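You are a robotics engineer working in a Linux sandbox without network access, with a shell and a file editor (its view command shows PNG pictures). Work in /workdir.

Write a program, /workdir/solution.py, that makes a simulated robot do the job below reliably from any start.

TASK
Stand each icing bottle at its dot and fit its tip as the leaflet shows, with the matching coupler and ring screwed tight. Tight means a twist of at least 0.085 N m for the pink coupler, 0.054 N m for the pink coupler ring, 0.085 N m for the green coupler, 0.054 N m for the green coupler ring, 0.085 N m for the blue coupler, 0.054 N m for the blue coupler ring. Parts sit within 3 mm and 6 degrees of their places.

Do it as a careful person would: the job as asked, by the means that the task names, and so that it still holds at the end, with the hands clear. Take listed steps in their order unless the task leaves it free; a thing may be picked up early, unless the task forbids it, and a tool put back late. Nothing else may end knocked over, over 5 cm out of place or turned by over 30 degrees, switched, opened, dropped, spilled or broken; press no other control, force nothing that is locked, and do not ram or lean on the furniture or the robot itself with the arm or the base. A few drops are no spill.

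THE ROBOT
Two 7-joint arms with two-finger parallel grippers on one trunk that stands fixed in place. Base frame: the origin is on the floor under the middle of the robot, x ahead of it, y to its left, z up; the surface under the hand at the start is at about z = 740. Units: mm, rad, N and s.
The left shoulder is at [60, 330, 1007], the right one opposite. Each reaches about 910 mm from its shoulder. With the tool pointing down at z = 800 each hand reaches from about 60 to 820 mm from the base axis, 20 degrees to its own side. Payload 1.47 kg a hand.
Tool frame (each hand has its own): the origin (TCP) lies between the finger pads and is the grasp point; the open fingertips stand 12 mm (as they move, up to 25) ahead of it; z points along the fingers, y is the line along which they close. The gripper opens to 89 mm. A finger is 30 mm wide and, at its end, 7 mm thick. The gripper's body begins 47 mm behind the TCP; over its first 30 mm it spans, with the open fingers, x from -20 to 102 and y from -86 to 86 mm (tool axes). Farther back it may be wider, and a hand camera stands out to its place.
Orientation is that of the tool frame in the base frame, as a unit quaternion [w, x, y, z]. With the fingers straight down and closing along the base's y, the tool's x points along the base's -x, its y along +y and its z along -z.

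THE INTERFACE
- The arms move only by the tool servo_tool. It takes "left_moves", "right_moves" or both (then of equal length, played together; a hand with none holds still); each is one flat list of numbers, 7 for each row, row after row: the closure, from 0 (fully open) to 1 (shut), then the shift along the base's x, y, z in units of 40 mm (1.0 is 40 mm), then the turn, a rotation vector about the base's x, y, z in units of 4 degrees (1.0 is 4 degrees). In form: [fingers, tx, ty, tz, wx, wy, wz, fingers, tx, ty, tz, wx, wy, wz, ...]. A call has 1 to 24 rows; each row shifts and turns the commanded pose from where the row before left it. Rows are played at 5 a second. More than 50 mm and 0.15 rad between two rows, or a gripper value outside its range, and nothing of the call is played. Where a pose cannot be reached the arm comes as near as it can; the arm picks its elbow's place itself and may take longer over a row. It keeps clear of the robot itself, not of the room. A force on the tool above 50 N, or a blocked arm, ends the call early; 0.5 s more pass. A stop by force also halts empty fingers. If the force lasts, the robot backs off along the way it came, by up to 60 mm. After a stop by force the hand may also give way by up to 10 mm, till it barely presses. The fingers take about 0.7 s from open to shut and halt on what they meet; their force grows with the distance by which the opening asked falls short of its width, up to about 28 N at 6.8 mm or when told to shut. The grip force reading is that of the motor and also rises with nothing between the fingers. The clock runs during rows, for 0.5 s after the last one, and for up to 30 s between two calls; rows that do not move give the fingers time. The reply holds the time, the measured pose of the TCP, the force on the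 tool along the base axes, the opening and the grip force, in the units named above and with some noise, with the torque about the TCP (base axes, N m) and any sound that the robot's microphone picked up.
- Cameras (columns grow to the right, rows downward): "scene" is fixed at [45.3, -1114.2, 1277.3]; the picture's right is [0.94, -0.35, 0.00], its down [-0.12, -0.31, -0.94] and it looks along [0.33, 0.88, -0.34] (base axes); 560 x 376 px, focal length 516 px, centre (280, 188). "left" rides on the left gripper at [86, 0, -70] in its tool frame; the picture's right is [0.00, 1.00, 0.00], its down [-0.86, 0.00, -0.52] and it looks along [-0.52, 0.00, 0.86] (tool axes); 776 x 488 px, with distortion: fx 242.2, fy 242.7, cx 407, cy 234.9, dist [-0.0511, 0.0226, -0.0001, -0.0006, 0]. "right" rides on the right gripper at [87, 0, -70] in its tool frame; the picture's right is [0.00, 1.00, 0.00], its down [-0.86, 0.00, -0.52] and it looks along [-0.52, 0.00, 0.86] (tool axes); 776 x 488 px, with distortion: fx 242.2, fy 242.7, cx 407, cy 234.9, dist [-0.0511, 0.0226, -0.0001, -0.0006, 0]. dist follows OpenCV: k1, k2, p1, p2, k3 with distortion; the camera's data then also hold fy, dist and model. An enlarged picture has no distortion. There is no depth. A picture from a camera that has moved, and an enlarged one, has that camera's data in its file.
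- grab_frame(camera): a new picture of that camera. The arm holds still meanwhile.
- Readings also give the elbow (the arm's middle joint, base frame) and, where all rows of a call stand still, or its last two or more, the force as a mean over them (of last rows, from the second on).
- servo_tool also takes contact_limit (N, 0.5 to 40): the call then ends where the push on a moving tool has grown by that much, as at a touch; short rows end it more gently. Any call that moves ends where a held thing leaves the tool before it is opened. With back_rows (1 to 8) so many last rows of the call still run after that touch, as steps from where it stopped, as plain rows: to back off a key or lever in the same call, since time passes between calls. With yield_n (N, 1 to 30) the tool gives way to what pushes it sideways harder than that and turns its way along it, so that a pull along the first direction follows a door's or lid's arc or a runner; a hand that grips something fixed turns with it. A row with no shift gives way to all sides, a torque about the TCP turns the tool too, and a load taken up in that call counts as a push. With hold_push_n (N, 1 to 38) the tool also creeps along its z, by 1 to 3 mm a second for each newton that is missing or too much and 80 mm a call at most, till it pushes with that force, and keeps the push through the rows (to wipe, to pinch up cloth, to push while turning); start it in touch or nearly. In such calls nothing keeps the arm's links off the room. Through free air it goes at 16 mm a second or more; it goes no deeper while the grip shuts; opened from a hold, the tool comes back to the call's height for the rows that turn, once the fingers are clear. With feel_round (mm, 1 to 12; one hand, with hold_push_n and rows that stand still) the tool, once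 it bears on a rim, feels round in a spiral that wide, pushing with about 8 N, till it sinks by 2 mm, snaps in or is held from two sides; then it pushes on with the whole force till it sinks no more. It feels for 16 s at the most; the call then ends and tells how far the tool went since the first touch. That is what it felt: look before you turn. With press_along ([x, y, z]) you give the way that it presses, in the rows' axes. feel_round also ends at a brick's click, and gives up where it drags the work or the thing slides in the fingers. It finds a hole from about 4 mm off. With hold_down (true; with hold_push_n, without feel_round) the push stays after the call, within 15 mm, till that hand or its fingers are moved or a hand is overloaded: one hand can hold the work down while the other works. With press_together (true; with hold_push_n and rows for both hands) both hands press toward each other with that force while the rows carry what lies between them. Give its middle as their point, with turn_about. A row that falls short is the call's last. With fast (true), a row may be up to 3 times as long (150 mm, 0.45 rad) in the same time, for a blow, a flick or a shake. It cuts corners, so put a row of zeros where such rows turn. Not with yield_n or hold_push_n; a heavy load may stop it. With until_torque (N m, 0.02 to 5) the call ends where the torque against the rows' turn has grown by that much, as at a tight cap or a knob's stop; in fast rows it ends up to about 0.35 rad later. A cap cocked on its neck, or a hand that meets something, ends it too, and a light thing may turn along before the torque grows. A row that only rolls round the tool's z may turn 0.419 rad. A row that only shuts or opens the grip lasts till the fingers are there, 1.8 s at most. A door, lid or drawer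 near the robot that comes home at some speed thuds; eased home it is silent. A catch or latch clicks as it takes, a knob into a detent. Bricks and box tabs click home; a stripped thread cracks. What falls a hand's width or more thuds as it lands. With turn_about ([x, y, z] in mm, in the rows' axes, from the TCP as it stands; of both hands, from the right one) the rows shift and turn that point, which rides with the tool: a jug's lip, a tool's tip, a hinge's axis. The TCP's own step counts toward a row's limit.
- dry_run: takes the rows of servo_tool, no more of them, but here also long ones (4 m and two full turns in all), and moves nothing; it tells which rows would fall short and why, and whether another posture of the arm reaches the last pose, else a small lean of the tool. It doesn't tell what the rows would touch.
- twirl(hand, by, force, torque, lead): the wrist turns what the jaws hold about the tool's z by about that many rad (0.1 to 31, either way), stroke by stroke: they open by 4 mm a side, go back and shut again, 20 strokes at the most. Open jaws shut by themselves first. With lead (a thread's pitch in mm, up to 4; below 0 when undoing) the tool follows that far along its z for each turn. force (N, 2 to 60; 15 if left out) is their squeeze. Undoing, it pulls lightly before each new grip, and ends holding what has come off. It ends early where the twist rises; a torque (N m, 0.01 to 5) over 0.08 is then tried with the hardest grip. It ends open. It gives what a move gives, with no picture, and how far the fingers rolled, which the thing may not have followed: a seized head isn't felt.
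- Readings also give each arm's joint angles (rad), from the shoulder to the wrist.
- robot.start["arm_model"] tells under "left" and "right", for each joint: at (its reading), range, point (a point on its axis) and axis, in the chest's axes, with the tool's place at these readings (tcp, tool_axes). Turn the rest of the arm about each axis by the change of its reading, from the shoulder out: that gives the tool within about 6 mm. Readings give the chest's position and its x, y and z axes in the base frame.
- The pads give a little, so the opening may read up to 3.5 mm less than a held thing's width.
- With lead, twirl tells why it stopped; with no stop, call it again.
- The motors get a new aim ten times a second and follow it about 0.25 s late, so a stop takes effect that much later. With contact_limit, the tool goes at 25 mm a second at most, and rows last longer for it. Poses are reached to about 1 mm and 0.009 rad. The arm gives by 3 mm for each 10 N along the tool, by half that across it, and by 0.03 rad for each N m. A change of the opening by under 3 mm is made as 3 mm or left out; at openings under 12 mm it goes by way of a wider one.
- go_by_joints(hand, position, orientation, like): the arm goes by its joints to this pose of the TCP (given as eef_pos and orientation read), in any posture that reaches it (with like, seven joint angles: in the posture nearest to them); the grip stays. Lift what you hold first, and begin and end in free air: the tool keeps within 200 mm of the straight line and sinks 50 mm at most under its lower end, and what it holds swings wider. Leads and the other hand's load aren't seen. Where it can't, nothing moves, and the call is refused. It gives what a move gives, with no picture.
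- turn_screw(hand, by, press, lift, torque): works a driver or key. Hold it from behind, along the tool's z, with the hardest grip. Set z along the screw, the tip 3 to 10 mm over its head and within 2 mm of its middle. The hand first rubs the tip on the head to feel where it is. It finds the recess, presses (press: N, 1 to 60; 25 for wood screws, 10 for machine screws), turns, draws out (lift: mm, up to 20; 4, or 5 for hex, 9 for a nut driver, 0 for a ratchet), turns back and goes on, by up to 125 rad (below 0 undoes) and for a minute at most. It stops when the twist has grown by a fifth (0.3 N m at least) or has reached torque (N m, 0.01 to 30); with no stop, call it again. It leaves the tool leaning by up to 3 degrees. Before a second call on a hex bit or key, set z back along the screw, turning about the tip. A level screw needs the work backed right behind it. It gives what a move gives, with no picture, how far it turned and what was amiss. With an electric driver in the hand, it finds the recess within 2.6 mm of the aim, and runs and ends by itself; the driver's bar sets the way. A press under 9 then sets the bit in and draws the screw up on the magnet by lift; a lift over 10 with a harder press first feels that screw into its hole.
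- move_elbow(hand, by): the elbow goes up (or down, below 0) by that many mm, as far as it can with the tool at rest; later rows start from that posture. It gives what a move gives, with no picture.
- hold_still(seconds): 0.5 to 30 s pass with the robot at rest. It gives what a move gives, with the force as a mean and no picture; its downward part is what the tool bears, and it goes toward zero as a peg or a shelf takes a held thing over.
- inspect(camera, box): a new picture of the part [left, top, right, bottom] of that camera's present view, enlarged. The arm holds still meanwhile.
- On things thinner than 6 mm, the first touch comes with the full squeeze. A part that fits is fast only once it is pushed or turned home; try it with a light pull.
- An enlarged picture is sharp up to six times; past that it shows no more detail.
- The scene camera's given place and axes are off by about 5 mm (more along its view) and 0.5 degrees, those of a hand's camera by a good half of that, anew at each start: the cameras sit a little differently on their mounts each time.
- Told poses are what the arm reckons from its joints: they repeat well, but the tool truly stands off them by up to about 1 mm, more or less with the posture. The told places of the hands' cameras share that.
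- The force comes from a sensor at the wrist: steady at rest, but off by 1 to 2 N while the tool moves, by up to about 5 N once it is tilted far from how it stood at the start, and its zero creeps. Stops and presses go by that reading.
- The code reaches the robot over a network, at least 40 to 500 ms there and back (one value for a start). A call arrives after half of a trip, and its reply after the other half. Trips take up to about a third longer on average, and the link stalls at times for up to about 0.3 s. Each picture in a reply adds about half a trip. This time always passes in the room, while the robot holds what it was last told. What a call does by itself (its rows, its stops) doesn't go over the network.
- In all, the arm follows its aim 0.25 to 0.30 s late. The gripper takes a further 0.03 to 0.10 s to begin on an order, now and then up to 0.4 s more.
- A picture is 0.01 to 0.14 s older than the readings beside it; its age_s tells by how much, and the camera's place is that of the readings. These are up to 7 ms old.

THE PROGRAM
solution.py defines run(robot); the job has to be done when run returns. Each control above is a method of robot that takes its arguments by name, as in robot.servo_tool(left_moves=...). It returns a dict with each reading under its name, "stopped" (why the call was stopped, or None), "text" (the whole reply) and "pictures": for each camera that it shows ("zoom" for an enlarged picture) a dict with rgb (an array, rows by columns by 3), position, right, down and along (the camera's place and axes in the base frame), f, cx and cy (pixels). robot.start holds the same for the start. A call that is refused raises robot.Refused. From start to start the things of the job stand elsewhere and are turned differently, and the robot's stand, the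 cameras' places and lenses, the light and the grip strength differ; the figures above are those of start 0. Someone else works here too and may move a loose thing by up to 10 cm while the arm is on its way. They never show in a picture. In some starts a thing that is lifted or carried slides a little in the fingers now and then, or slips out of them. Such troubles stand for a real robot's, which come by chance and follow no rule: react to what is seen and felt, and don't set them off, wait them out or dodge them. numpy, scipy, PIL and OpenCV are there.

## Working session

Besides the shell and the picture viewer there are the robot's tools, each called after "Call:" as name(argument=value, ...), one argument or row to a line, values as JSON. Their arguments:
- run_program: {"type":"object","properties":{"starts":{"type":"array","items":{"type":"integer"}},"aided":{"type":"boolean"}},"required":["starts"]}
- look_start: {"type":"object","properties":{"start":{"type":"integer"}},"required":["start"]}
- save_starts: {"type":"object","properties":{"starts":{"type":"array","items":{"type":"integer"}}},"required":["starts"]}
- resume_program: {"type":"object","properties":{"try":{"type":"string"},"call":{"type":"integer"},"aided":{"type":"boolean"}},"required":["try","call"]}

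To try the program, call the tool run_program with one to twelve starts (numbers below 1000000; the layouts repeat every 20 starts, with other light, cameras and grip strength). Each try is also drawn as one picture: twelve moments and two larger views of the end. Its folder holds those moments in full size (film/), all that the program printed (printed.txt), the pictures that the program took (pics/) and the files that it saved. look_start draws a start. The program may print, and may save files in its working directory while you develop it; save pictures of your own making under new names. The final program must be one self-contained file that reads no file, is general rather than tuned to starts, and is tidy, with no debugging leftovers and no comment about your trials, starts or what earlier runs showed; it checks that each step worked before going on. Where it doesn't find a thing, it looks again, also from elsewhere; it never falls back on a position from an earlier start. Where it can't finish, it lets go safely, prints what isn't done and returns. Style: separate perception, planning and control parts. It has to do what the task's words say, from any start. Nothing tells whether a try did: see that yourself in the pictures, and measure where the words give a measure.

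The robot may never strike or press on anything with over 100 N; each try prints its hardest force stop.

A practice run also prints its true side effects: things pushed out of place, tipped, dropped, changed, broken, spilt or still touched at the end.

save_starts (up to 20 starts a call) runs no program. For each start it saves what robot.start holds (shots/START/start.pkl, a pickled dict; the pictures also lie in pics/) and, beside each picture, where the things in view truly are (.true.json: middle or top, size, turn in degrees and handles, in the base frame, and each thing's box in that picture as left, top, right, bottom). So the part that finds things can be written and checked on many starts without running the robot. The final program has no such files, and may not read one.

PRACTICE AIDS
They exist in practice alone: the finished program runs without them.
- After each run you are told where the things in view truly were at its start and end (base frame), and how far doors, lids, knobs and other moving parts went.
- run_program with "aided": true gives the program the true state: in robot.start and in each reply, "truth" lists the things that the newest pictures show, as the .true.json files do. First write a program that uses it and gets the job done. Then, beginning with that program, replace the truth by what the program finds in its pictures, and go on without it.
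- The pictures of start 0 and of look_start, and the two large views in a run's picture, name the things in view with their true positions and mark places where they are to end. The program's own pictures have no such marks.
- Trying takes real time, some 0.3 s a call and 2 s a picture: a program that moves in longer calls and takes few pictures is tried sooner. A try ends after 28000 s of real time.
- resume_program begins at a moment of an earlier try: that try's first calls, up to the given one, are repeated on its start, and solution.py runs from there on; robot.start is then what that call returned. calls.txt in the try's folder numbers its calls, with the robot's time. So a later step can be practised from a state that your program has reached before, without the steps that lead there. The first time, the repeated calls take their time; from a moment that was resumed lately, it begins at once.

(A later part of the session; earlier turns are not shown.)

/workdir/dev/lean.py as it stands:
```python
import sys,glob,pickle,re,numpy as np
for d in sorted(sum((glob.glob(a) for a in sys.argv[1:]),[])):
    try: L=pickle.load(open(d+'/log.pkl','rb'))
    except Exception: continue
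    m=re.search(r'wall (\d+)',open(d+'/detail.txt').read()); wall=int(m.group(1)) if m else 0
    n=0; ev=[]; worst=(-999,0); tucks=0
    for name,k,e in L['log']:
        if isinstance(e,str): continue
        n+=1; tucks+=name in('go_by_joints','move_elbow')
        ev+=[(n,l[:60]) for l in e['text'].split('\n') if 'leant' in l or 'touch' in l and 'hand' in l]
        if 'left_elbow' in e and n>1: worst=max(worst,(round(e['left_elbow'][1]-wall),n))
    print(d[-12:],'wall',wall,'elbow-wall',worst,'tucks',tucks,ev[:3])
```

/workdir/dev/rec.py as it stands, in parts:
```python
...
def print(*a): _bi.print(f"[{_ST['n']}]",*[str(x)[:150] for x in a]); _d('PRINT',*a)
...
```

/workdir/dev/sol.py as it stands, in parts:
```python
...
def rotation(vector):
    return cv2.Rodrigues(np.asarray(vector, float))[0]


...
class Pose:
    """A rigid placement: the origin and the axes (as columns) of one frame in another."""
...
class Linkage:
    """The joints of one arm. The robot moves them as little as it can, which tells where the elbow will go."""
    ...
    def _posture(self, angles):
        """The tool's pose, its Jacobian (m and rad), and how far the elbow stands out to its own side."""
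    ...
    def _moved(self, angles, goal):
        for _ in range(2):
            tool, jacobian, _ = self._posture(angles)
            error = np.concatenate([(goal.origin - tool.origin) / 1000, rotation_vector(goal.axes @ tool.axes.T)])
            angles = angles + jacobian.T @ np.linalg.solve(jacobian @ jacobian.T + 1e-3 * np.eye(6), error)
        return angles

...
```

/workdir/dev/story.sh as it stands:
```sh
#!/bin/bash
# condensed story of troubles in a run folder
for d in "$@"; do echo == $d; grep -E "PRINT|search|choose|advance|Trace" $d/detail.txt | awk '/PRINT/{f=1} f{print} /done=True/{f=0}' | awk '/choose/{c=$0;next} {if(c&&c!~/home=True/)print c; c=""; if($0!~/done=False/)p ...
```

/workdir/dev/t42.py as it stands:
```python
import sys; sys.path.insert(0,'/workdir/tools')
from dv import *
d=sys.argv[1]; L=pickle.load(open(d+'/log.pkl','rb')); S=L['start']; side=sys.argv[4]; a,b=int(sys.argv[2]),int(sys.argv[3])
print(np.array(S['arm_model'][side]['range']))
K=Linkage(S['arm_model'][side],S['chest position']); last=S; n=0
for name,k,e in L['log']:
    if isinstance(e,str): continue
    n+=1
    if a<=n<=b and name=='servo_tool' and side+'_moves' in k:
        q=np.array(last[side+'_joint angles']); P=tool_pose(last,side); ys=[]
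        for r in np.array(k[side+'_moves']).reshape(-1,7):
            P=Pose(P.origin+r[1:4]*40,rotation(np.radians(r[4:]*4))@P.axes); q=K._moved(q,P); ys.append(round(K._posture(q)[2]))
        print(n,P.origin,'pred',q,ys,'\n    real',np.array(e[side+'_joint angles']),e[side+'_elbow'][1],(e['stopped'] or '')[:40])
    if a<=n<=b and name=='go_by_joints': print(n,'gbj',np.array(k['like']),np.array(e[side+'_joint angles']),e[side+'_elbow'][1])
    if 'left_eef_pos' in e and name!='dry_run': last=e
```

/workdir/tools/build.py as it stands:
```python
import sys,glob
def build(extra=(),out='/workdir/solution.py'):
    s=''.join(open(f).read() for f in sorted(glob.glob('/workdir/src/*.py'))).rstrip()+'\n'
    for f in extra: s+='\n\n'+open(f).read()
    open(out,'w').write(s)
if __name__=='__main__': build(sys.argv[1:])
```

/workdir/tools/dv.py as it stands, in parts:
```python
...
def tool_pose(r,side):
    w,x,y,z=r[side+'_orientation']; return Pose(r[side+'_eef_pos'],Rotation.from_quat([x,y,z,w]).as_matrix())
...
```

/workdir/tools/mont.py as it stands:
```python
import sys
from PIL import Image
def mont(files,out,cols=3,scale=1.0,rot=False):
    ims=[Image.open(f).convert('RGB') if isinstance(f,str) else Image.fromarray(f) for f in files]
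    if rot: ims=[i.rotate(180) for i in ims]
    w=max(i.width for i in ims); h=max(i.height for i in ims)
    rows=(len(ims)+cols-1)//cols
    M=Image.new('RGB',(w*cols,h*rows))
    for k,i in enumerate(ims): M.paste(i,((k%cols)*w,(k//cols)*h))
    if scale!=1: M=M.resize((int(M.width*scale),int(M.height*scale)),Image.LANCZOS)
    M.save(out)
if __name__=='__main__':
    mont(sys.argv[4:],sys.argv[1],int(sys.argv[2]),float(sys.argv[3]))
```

```bash
cd /workdir; python dev/lean.py "runs/034*"; grep -h -E "UNWIND|DRAG" runs/034*/detail.txt | cut -c1-140 | head -40; python dev/t42.py runs/034_start574 420 436 left | tail -22; python dev/t42.py runs/034_start587 303 316 left | tail -16; bash dev/story.sh runs/034_start574 runs/034_start587 | grep -E "^\[(4[0-4].|3[0-3].)\]"
```

```text
034_start562 wall 480 elbow-wall (-98, 15) tucks 7 []
034_start563 wall 530 elbow-wall (-151, 499) tucks 7 []
034_start572 wall 680 elbow-wall (-216, 7) tucks 8 []
034_start574 wall 480 elbow-wall (-117, 431) tucks 7 [(431, 'the left forearm leant on something, up to 20 N')]
034_start576 wall 630 elbow-wall (-213, 15) tucks 10 []
034_start580 wall 680 elbow-wall (-200, 499) tucks 12 []
034_start581 wall 530 elbow-wall (-162, 15) tucks 4 []
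034_start587 wall 580 elbow-wall (-104, 312) tucks 7 [(312, 'the left forearm leant on something, up to 58 N')]
[76 144s] UNWIND left [-0.9 -0.6  1.1  2.   0.5  1.4 -0.4] -> [ 0.2 -0.2  0.3  2.   0.   1.3 -0. ]
[409 855s] UNWIND right [-1.8  0.2  2.4  2.  -0.2  1.3  0.1] -> [ 0.2 -0.2  0.3  2.   0.   1.3 -0. ]
[501 1060s] UNWIND left [-1.8  0.3  2.4  2.  -0.2  1.3  0.2] -> [ 0.2 -0.2  0.2  2.   0.   1.3 -0. ]
[611 1092s] UNWIND right [ 1.8 -0.5 -1.1  2.  -0.4  1.4  0.3] -> [ 0.2 -0.2  0.2  2.   0.   1.3 -0. ]
[54 99s] UNWIND right [-1.6  0.3  2.2  2.  -0.3  1.3  0.2] -> [ 0.2 -0.2  0.3  2.   0.   1.3 -0. ]
[458 854s] UNWIND left [-0.8 -0.4  1.1  2.   0.4  1.4 -0.3] -> [ 0.2 -0.2  0.3  2.   0.   1.3 -0. ]
[230 389s] UNWIND left [ 2.3  0.5 -2.   2.   0.4  1.4 -0.4] -> [ 0.2 -0.2  0.2  2.   0.   1.3 -0. ]
[505 925s] DRAG steel tip True 0
[532 987s] UNWIND right [ 2.   0.9 -2.   2.   0.8  1.6 -0.7] -> [ 0.2 -0.2  0.2  2.   0.   1.3 -0. ]
[554 1041s] UNWIND left [-2.1  0.2  2.6  2.  -0.1  1.3  0.1] -> [ 0.2 -0.2  0.3  2.   0.   1.3 -0. ]
[587 1128s] DRAG steel tip True 0
[341 642s] UNWIND left [ 2.6  0.3 -2.2  2.   0.2  1.3 -0.2] -> [ 0.2 -0.2  0.2  2.   0.   1.3 -0. ]
[[-3.05  3.05]
 [-2.02  2.06]
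 [-3.05  3.05]
 [-0.05  3.16]
 [-3.05  3.05]
 [-1.66  3.11]
 [-3.05  3.05]]
431 [371.96  -5.02 835.48] pred [-0.5  -1.43  1.83  2.44  0.72  0.49  1.14] [240, 234, 233, 235, 235, 228, 212, 189, 168, 154, 145, 145, 145] 
    real [ 0.23 -0.52 -0.21  2.4  -0.11  1.26  0.08] 363.1 stopped in row 2 (left hand): the arm wa
432 gbj [ 0.02 -0.51 -0.03  2.4  -0.02  1.25 -0.01] [ 0.03 -0.51 -0.04  2.4  -0.03  1.25 -0.01] 335.1
433 [ 389.95  340.   1010.  ] pred [ 0.03 -0.51 -0.05  2.39 -0.02  1.26 -0.01] [335, 335, 335] 
    real [ 0.03 -0.51 -0.05  2.39 -0.03  1.25 -0.01] 336.0 
    real [-0.59  0.    0.5   2.54  0.53  0.97  0.61] 333.8 
304 [372.4 274.9 772.6] pred [-0.58  0.14  0.5   2.56  0.51  0.82  0.59] [335, 336, 337, 338, 339, 340, 341, 342, 343, 344, 345, 346, 347, 348, 349, 350, 351, 352, 353, 354, 355, 356, 356] 
    real [-0.57  0.14  0.5   2.56  0.51  0.83  0.59] 355.1 stopped in row 23 (left hand): the force
305 [373.1 275.5 774.4] pred [-0.57  0.14  0.5   2.56  0.51  0.83  0.59] [355] 
    real [-0.57  0.14  0.5   2.56  0.51  0.83  0.59] 355.1 
306 [373.1  275.5  818.76] pred [-0.59 -0.01  0.5   2.54  0.53  0.99  0.61] [344, 333, 333, 333] 
    real [-0.58 -0.01  0.49  2.54  0.53  0.99  0.61] 332.8 
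307 [381.08 254.34 959.64] pred [-0.3  -0.53  0.47  2.5   0.26  1.14 -0.23] [325, 318, 310, 302, 295, 289, 283, 278, 275, 274, 275, 275, 275] 
    real [-0.3  -0.53  0.47  2.5   0.26  1.14 -0.22] 274.9 
309 [377.26 241.05 839.7 ] pred [-0.08 -0.27  0.38  2.71  0.15  0.69 -1.26] [280, 284, 288, 292, 295, 298, 301, 304, 306, 308, 308, 308] 
    real [-0.06 -0.26  0.35  2.71  0.14  0.69 -1.26] 309.9 
312 [354.01 241.2  856.33] pred [-0.68 -1.32  1.61  2.62  0.57  1.04  1.45] [310, 310, 310, 310, 310, 310, 309, 309, 308, 306, 304, 299, 291, 279, 263, 244, 225, 207, 190, 174, 158, 142, 126, 109] 
    real [ 1.28 -0.58 -1.07  2.69 -0.64  0.84 -0.54] 475.9 stopped in row 5 (left hand): the arm wa
313 gbj [ 1.07 -0.44 -0.85  2.71 -0.43  0.75 -0.71] [ 1.03 -0.42 -0.81  2.71 -0.4   0.74 -0.73] 423.0
314 [492.01 -28.48 965.  ] pred [ 1.35  0.41 -0.79  1.64  0.31  1.22 -2.56] [416, 406, 394, 380, 363, 343, 322, 298, 275, 254, 235, 219, 205, 191, 191, 191] 
    real [ 1.32  0.4  -0.75  1.65  0.28  1.21 -2.55] 194.8 
[318] blue coupler: DEV DROP 10/3
[331] search blue coupler [520 31 757] lean 0 truth [[520, 31, 757], 0] 
[407] search copper tip [ 533 -171 757. ] lean 180 truth [[533, -169, 758], 171] 
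[412] choose copper tip right [ 537 -186 771] h-74 t-9 o39 true=False -> [404 4. 771] h15 t-9 c23 
[428] search copper tip [388 -0. 757. ] lean 180 truth [[389, 0, 757], 179] 
[430] choose copper tip left [372 -4 772] h15 t60 o36 true=True -> [399 2 771] h15 t-30 c25 
[431] copper tip: stopped in row 2 (left hand): the arm was blocked (forearm on something outside); the commanded pose is now the 
[444] choose copper tip left [372 -4 772] h15 t60 o36 true=True -> [399 2 771] h15 t-30 c24 
[310] search green coupler [349 249 754] lean 122 truth [[350, 250, 754], 123] 
[311] choose green coupler left [350 241 768] h98 t60 o54 true=True -> [347 263 771] h98 t-30 c35 
[312] green coupler: stopped in row 5 (left hand): the arm was blocked; the commanded pose is now the measured one
[324] choose green coupler left [350 241 768] h98 t60 o54 true=True -> [347 263 771] h98 t-30 c34 
[436] copper tip: DEV DROP 3/3
[449] search copper tip [ 531 -211 757. ] lean 0 truth [[531, -211, 757], 0] 
```

```bash
cd /workdir; cat > dev/t51.py <<'E'
import sys; sys.path.insert(0,'/workdir/tools')
from dv import *
rows=[]
for f in sorted(glob.glob('runs/02[3-6]*/log.pkl')+glob.glob('runs/03[1-9]*/log.pkl')):
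    L=pickle.load(open(f,'rb')); S=L['start']; last=S; n=0
    K={s:Linkage(S['arm_model'][s],S['chest position']) for s in ('left','right')}
    for name,k,e in L['log']:
        if isinstance(e,str): continue
        n+=1
        for side in K:
            if name=='servo_tool' and side+'_moves' in k:
                R=np.array(k[side+'_moves']).reshape(-1,7)
                if np.abs(R[:,1:]).sum()<2 or (e['stopped'] and 'blocked' not in e['stopped']): continue
                q=np.array(last[side+'_joint angles']); P=tool_pose(last,side); q0=q; ys=[]; qs=[]
                for r in R:
                    if not np.abs(r[1:]).sum(): continue
                    P=Pose(P.origin+r[1:4]*40,rotation(np.radians(r[4:]*4))@P.axes); q=K[side]._moved(q,P); ys.append(K[side]._posture(q)[2]); qs.append(q)
                rows.append(dict(f=f[5:17],n=n,side=side,q0=q0,q=q,qr=np.array(e[side+'_joint angles']),y0=abs(last[side+'_elbow'][1]),ys=ys,yr=abs(e[side+'_elbow'][1]),el=e[side+'_elbow'],P=P.origin,lean=math.degrees(math.pi-P.lean),stop=e['stopped'],qs=np.array(qs),dt=e['time']-last['time'],nr=len(R)))
        if 'left_eef_pos' in e and name!='dry_run': last=e
pickle.dump(rows,open('/tmp/rows.pkl','wb')); print(len(rows))
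for r in rows:
    if abs(r['yr']-r['ys'][-1])>22: print(r['f'],r['n'],r['side'][0],np.round(r['P']),round(r['lean']),'y0',round(r['y0']),'pred',round(min(r['ys'])),round(r['ys'][-1]),'real',round(r['yr']),np.round(r['q'],1),np.round(r['qr'],1),'B' if r['stop'] else '')
E
timeout 570 python dev/t51.py
```

```text
5637
023_start443 507 r [ 534. -403.  792.] 30 y0 455 pred 368 372 real 415 [ 2.8 -0.6 -2.8  1.8 -0.6  1.2 -0.5] [ 2.6 -0.7 -2.5  1.8 -0.8  1.3 -0.4] 
023_start443 583 r [ 517. -128.  940.] 13 y0 150 pred 168 305 real 330 [ 3.5 -0.1 -3.1  2.   0.3  1.  -1.5] [ 2.6 -0.1 -2.2  2.   0.1  0.9 -1.4] 
023_start443 590 r [ 536. -103.  964.] 0 y0 348 pred 313 313 real 341 [ 3.  -0.2 -2.5  1.8 -0.1  1.1  0.8] [ 2.7 -0.3 -2.2  1.8 -0.3  1.2  0.9] 
023_start443 598 r [ 285. -568. 1009.] 0 y0 334 pred 211 233 real 210 [ 2.   0.5 -2.9  2.4  0.1  1.3 -0.9] [ 1.8  0.6 -2.7  2.4  0.2  1.3 -1. ] 
023_start446 331 r [460.  92. 834.] 60 y0 237 pred 44 46 real 112 [-1.1 -1.7  1.6  1.5  0.7  1.3  1.4] [ 1.   0.8  0.2  1.5 -1.1  1.6  2.4] 
023_start451 472 r [ 344. -169.  818.] 74 y0 303 pred 230 230 real 559 [ 0.7  0.7 -0.8  2.3  1.2  1.9 -3. ] [ 1.9 -1.  -2.   2.4  0.2  1.1 -2.3] 
023_start451 479 r [373. -90. 942.] 0 y0 475 pred 53 53 real 291 [ 2.   1.4 -2.   2.2  1.2  1.8  0.1] [-0.1 -0.3  0.7  2.3  0.2  1.   0.8] 
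025_start447 195 l [328. -48. 963.] 0 y0 337 pred 288 288 real 310 [-0.6  0.   1.6  2.1 -0.   1.1 -0. ] [-0.7  0.1  1.7  2.1 -0.1  1.1  0.1] 
025_start447 376 l [348. -42. 879.] 43 y0 221 pred 212 261 real 319 [ 3.4 -0.6 -2.6  1.7  0.3  1.5 -2.4] [ 3.  -0.8 -2.1  1.7 -0.1  1.4 -2.1] 
025_start447 404 l [604.  77. 866.] 0 y0 424 pred 310 310 real 342 [ 3.1 -0.6 -2.5  1.6 -0.4  1.1  1.8] [ 2.9 -0.7 -2.2  1.6 -0.6  1.1  1.9] 
025_start447 409 l [450. 250. 900.] 0 y0 325 pred 336 450 real 481 [ 1.5 -0.5 -1.2  2.4 -0.5  1.  -0.1] [ 1.6 -0.6 -1.3  2.4 -0.7  1.1  0.1] B
025_start449 92 l [305.  53. 866.] 45 y0 179 pred 166 166 real 188 [-0.4 -1.3  1.6  2.4  0.6  1.1  1.4] [-0.4 -0.9  1.6  2.4  0.2  0.9  1.7] 
026_start521 463 l [ 385.  390. 1010.] 0 y0 156 pred 185 269 real 230 [ 2.6  0.5 -2.9  2.4  0.1  1.3 -0.3] [ 2.4  0.6 -2.7  2.4  0.3  1.3 -0.4] 
026_start521 516 l [ 290. -224.  840.] 0 y0 340 pred 177 177 real 298 [ 3.7 -0.7 -2.4  1.6 -0.6  1.   1.7] [ 3.1 -1.1 -1.6  1.6 -1.1  1.5  1.3] 
026_start521 763 r [ 471. -122.  963.] 0 y0 172 pred 65 65 real 42 [-1.9 -1.9  0.7  1.9  1.7  2.5  1.2] [-1.7 -1.7  0.9  2.   1.5  2.2  1.2] 
026_start521 790 r [202. 144. 840.] 0 y0 156 pred 37 94 real 231 [-0.8 -1.9  1.1  2.   1.8  2.1 -1.2] [ 0.5  0.4  0.8  2.1 -0.4  0.8 -0.1] 
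026_start521 800 r [ 285. -573. 1010.] 0 y0 215 pred 212 247 real 503 [-1.  -0.5  0.1  2.4  0.1  1.3 -0.9] [-2.6  1.1  2.2  2.3 -0.8  1.7 -0. ] 
026_start521 808 r [ 275. -439.  976.] 0 y0 416 pred 416 429 real 476 [-2.8  1.   2.6  2.7 -0.5  1.5 -0.3] [-2.7  1.1  2.5  2.6 -0.6  1.6 -0.2] 
026_start521 810 r [ 267. -306.  942.] 0 y0 447 pred 455 487 real 517 [-2.5  1.1  2.7  2.8 -0.4  1.4 -0.2] [-2.4  1.1  2.6  2.8 -0.5  1.4 -0.1] 
026_start521 812 r [ 258. -173.  908.] 0 y0 477 pred 471 471 real 500 [-2.2  0.8  2.9  2.8 -0.2  1.1 -0.2] [-2.   0.8  2.7  2.8 -0.3  1.1 -0.1] 
026_start526 202 r [397.   9. 845.] 60 y0 325 pred 111 111 real 193 [-0.7 -1.2  1.8  2.3  0.1  0.6  1.6] [ 1.1  0.4  0.2  2.2 -1.2  1.2  2.5] 
026_start531 72 l [475. 141. 839.] 0 y0 354 pred 311 367 real 214 [-0.7  0.3  1.1  2.3 -0.4  0.8  0.3] [-1.6 -0.3  2.   2.3  0.4  0.8 -0.3] 
026_start531 92 l [476. 142. 960.] 0 y0 178 pred 193 267 real 356 [-1.  -0.2  1.3  2.1  0.2  1.1 -0.2] [-1.3  0.2  1.8  2.1 -0.2  1.1  0.2] 
026_start531 405 r [ 305. -185.  813.] 0 y0 254 pred 248 276 real 210 [ 3.   0.4 -2.3  2.9  0.5  0.7 -0.4] [ 2.7  0.7 -2.   2.8  0.9  0.8 -0.6] 
031_start544 116 l [540.  -1. 889.] 0 y0 362 pred 142 142 real 310 [-1.8 -0.7  2.2  1.6  0.6  1.1  0.4] [-0.1  0.6  0.9  1.6 -0.6  1.1  1.1] 
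032_start551 247 r [ 302. -303.  813.] 0 y0 166 pred 190 238 real 209 [ 2.7  0.6 -2.4  3.   0.6  0.7 -0.4] [ 2.6  0.7 -2.3  3.   0.7  0.8 -0.5] 
032_start551 302 r [ 304. -186.  813.] 0 y0 327 pred 250 268 real 211 [ 2.9  0.5 -2.3  2.9  0.6  0.7 -0.4] [ 2.7  0.7 -2.   2.8  0.9  0.8 -0.6] 
032_start555 138 r [341.  61. 863.] 45 y0 114 pred 122 162 real 226 [ 2.6  0.9 -1.4  2.4  0.1  0.5 -1.7] [ 1.5  0.2 -0.3  2.3 -1.   0.9 -1. ] 
032_start556 157 l [ 349.  490. 1010.] 0 y0 119 pred 137 240 real 215 [ 2.3  0.5 -2.8  2.4  0.2  1.3 -0.7] [ 2.1  0.6 -2.7  2.4  0.2  1.3 -0.7] 
032_start556 224 l [634.  16. 888.] 0 y0 374 pred 143 143 real 306 [ 1.   0.9 -0.8  1.2  0.6  1.3  0.2] [ 3.1 -1.  -2.1  1.2 -0.8  1.4  0.9] 
032_start562 31 l [818. 123. 893.] 30 y0 217 pred 195 268 real 242 [-2.9 -0.9  3.   1.   0.5  0.8 -0.9] [-2.7 -1.   2.7  1.   0.8  0.9 -1. ] 
033_start562 31 l [819. 124. 893.] 30 y0 219 pred 196 270 real 243 [-2.9 -1.   3.1  1.   0.5  0.8 -0.9] [-2.7 -1.   2.7  0.9  0.8  0.9 -1. ] 
033_start563 366 r [ 286. -570. 1010.] 0 y0 154 pred 174 260 real 213 [ 2.3  0.5 -3.1  2.4  0.   1.3 -0.8] [ 1.8  0.6 -2.7  2.4  0.2  1.3 -1. ] 
033_start563 382 r [ 287. -571. 1009.] 0 y0 156 pred 164 258 real 222 [ 2.3  0.5 -3.1  2.4  0.   1.3 -0.8] [ 1.9  0.5 -2.8  2.4  0.2  1.3 -1. ] 
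033_start563 791 r [ 547. -102.  935.] 0 y0 459 pred 203 203 real 180 [ 1.3  0.4 -1.   1.8  0.4  1.1  1.3] [ 1.4  0.5 -1.1  1.8  0.5  1.2  1.2] 
033_start563 839 l [ 462. -159.  816.] 30 y0 116 pred 43 43 real 179 [-1.1 -1.6  1.5  1.7  1.4  1.2  0.6] [ 0.6  0.7  0.5  1.7 -1.1  0.9  1.8] 
033_start574 430 r [ 496. -207.  967.] 0 y0 109 pred 114 368 real 271 [ 1.7 -0.2 -1.3  2.1 -0.2  1.1 -1.3] [ 2.1  0.2 -1.9  2.1  0.2  1.1 -1.6] 
033_start574 447 l [ 390.  342. 1009.] 0 y0 235 pred 166 167 real 364 [-1.  -0.7  0.7  2.4  0.5  1.4 -0.5] [-1.8  0.2  2.   2.3 -0.2  0.9 -0.4] B
033_start574 635 r [493. 129. 819.] 0 y0 346 pred 230 230 real 301 [ 3.4 -0.9 -2.4  1.4 -0.7  1.1 -0.2] [ 3.1 -1.4 -1.6  1.5 -1.4  1.6 -0. ] 
033_start574 667 r [497. 126. 816.] 0 y0 437 pred 272 273 real 301 [ 3.2 -1.4 -1.6  1.4 -1.4  1.6  0.6] [ 3.1 -1.4 -1.6  1.5 -1.4  1.6  0.5] 
033_start574 702 r [497. 127. 817.] 0 y0 437 pred 271 272 real 301 [ 3.2 -1.4 -1.6  1.4 -1.4  1.6  0.6] [ 3.1 -1.4 -1.6  1.5 -1.4  1.6  0.5] 
033_start574 716 r [ 287. -570. 1010.] 0 y0 345 pred 226 262 real 212 [ 2.3  0.5 -3.2  2.4 -0.   1.3 -0.8] [ 1.8  0.6 -2.7  2.4  0.2  1.3 -1. ] 
033_start576 275 l [ 351.  490. 1012.] 0 y0 436 pred 414 414 real 440 [-2.8  0.7  2.5  2.4 -0.4  1.4 -0.1] [-2.7  0.7  2.4  2.3 -0.5  1.4 -0. ] 
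034_start562 31 l [815. 128. 890.] 30 y0 218 pred 196 271 real 242 [-2.9 -0.9  3.1  1.   0.5  0.8 -0.9] [-2.7 -1.   2.7  1.   0.8  0.9 -1. ] 
034_start574 431 l [372.  -5. 835.] 60 y0 251 pred 145 145 real 363 [-0.5 -1.4  1.8  2.4  0.7  0.5  1.1] [ 0.2 -0.5 -0.2  2.4 -0.1  1.3  0.1] B
034_start574 486 r [446.  64. 833.] 60 y0 248 pred 63 64 real 136 [-0.9 -1.7  1.6  1.8  0.7  1.1  1.3] [ 1.   0.7  0.1  1.8 -1.1  1.4  2.4] 
034_start576 195 l [408. 131. 931.] 36 y0 259 pred 260 320 real 283 [ 3.3  0.5 -2.6  2.8 -0.5  0.4  1.2] [ 3.1  0.6 -2.4  2.8 -0.1  0.3  0.9] 
034_start576 196 l [388. 251. 957.] 24 y0 283 pred 306 344 real 268 [ 3.3  0.8 -3.   2.8 -0.   0.7  0.4] [ 2.9  0.9 -2.6  2.8  0.4  0.7  0.1] 
034_start576 197 l [368. 370. 984.] 12 y0 268 pred 263 263 real 191 [ 2.8  0.8 -3.   2.7  0.2  1.  -0.3] [ 2.4  0.8 -2.7  2.7  0.5  1.1 -0.5] 
034_start580 501 l [307. 426. 968.] 0 y0 465 pred 423 423 real 466 [-2.8  0.9  2.6  2.6 -0.4  1.3 -0.5] [-2.6  1.   2.5  2.6 -0.6  1.4 -0.3] 
034_start581 720 r [ 409. -401.  819.] 45 y0 353 pred 358 410 real 433 [ 0.8 -0.3 -1.3  2.7  1.1  0.6 -2.3] [ 0.8 -0.3 -1.4  2.7  1.   0.5 -2.3] 
034_start587 312 l [354. 241. 856.] 51 y0 310 pred 109 109 real 476 [-0.7 -1.3  1.6  2.6  0.6  1.   1.4] [ 1.3 -0.6 -1.1  2.7 -0.6  0.8 -0.5] B
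034_start587 335 l [347. 264. 811.] 30 y0 133 pred 162 319 real 278 [ 3.   0.3 -3.   2.9  0.9  0.7  0.9] [ 2.5  0.3 -2.5  2.8  1.1  0.8  0.8] 
```

```bash
cd /workdir && ls && wc -l src/*.py
```

```text
detail.txt
dev
pics
runs
shots
solution.py
src
src_v1
src_v2
src_v3
src_v4
start0
tools
view
    28 src/00_head.py
   102 src/10_geometry.py
   293 src/20_models.py
   226 src/30_views.py
   109 src/32_fit.py
   156 src/34_search.py
   132 src/36_scene.py
   435 src/40_planning.py
   186 src/50_control.py
   437 src/60_job.py
  2104 total
```

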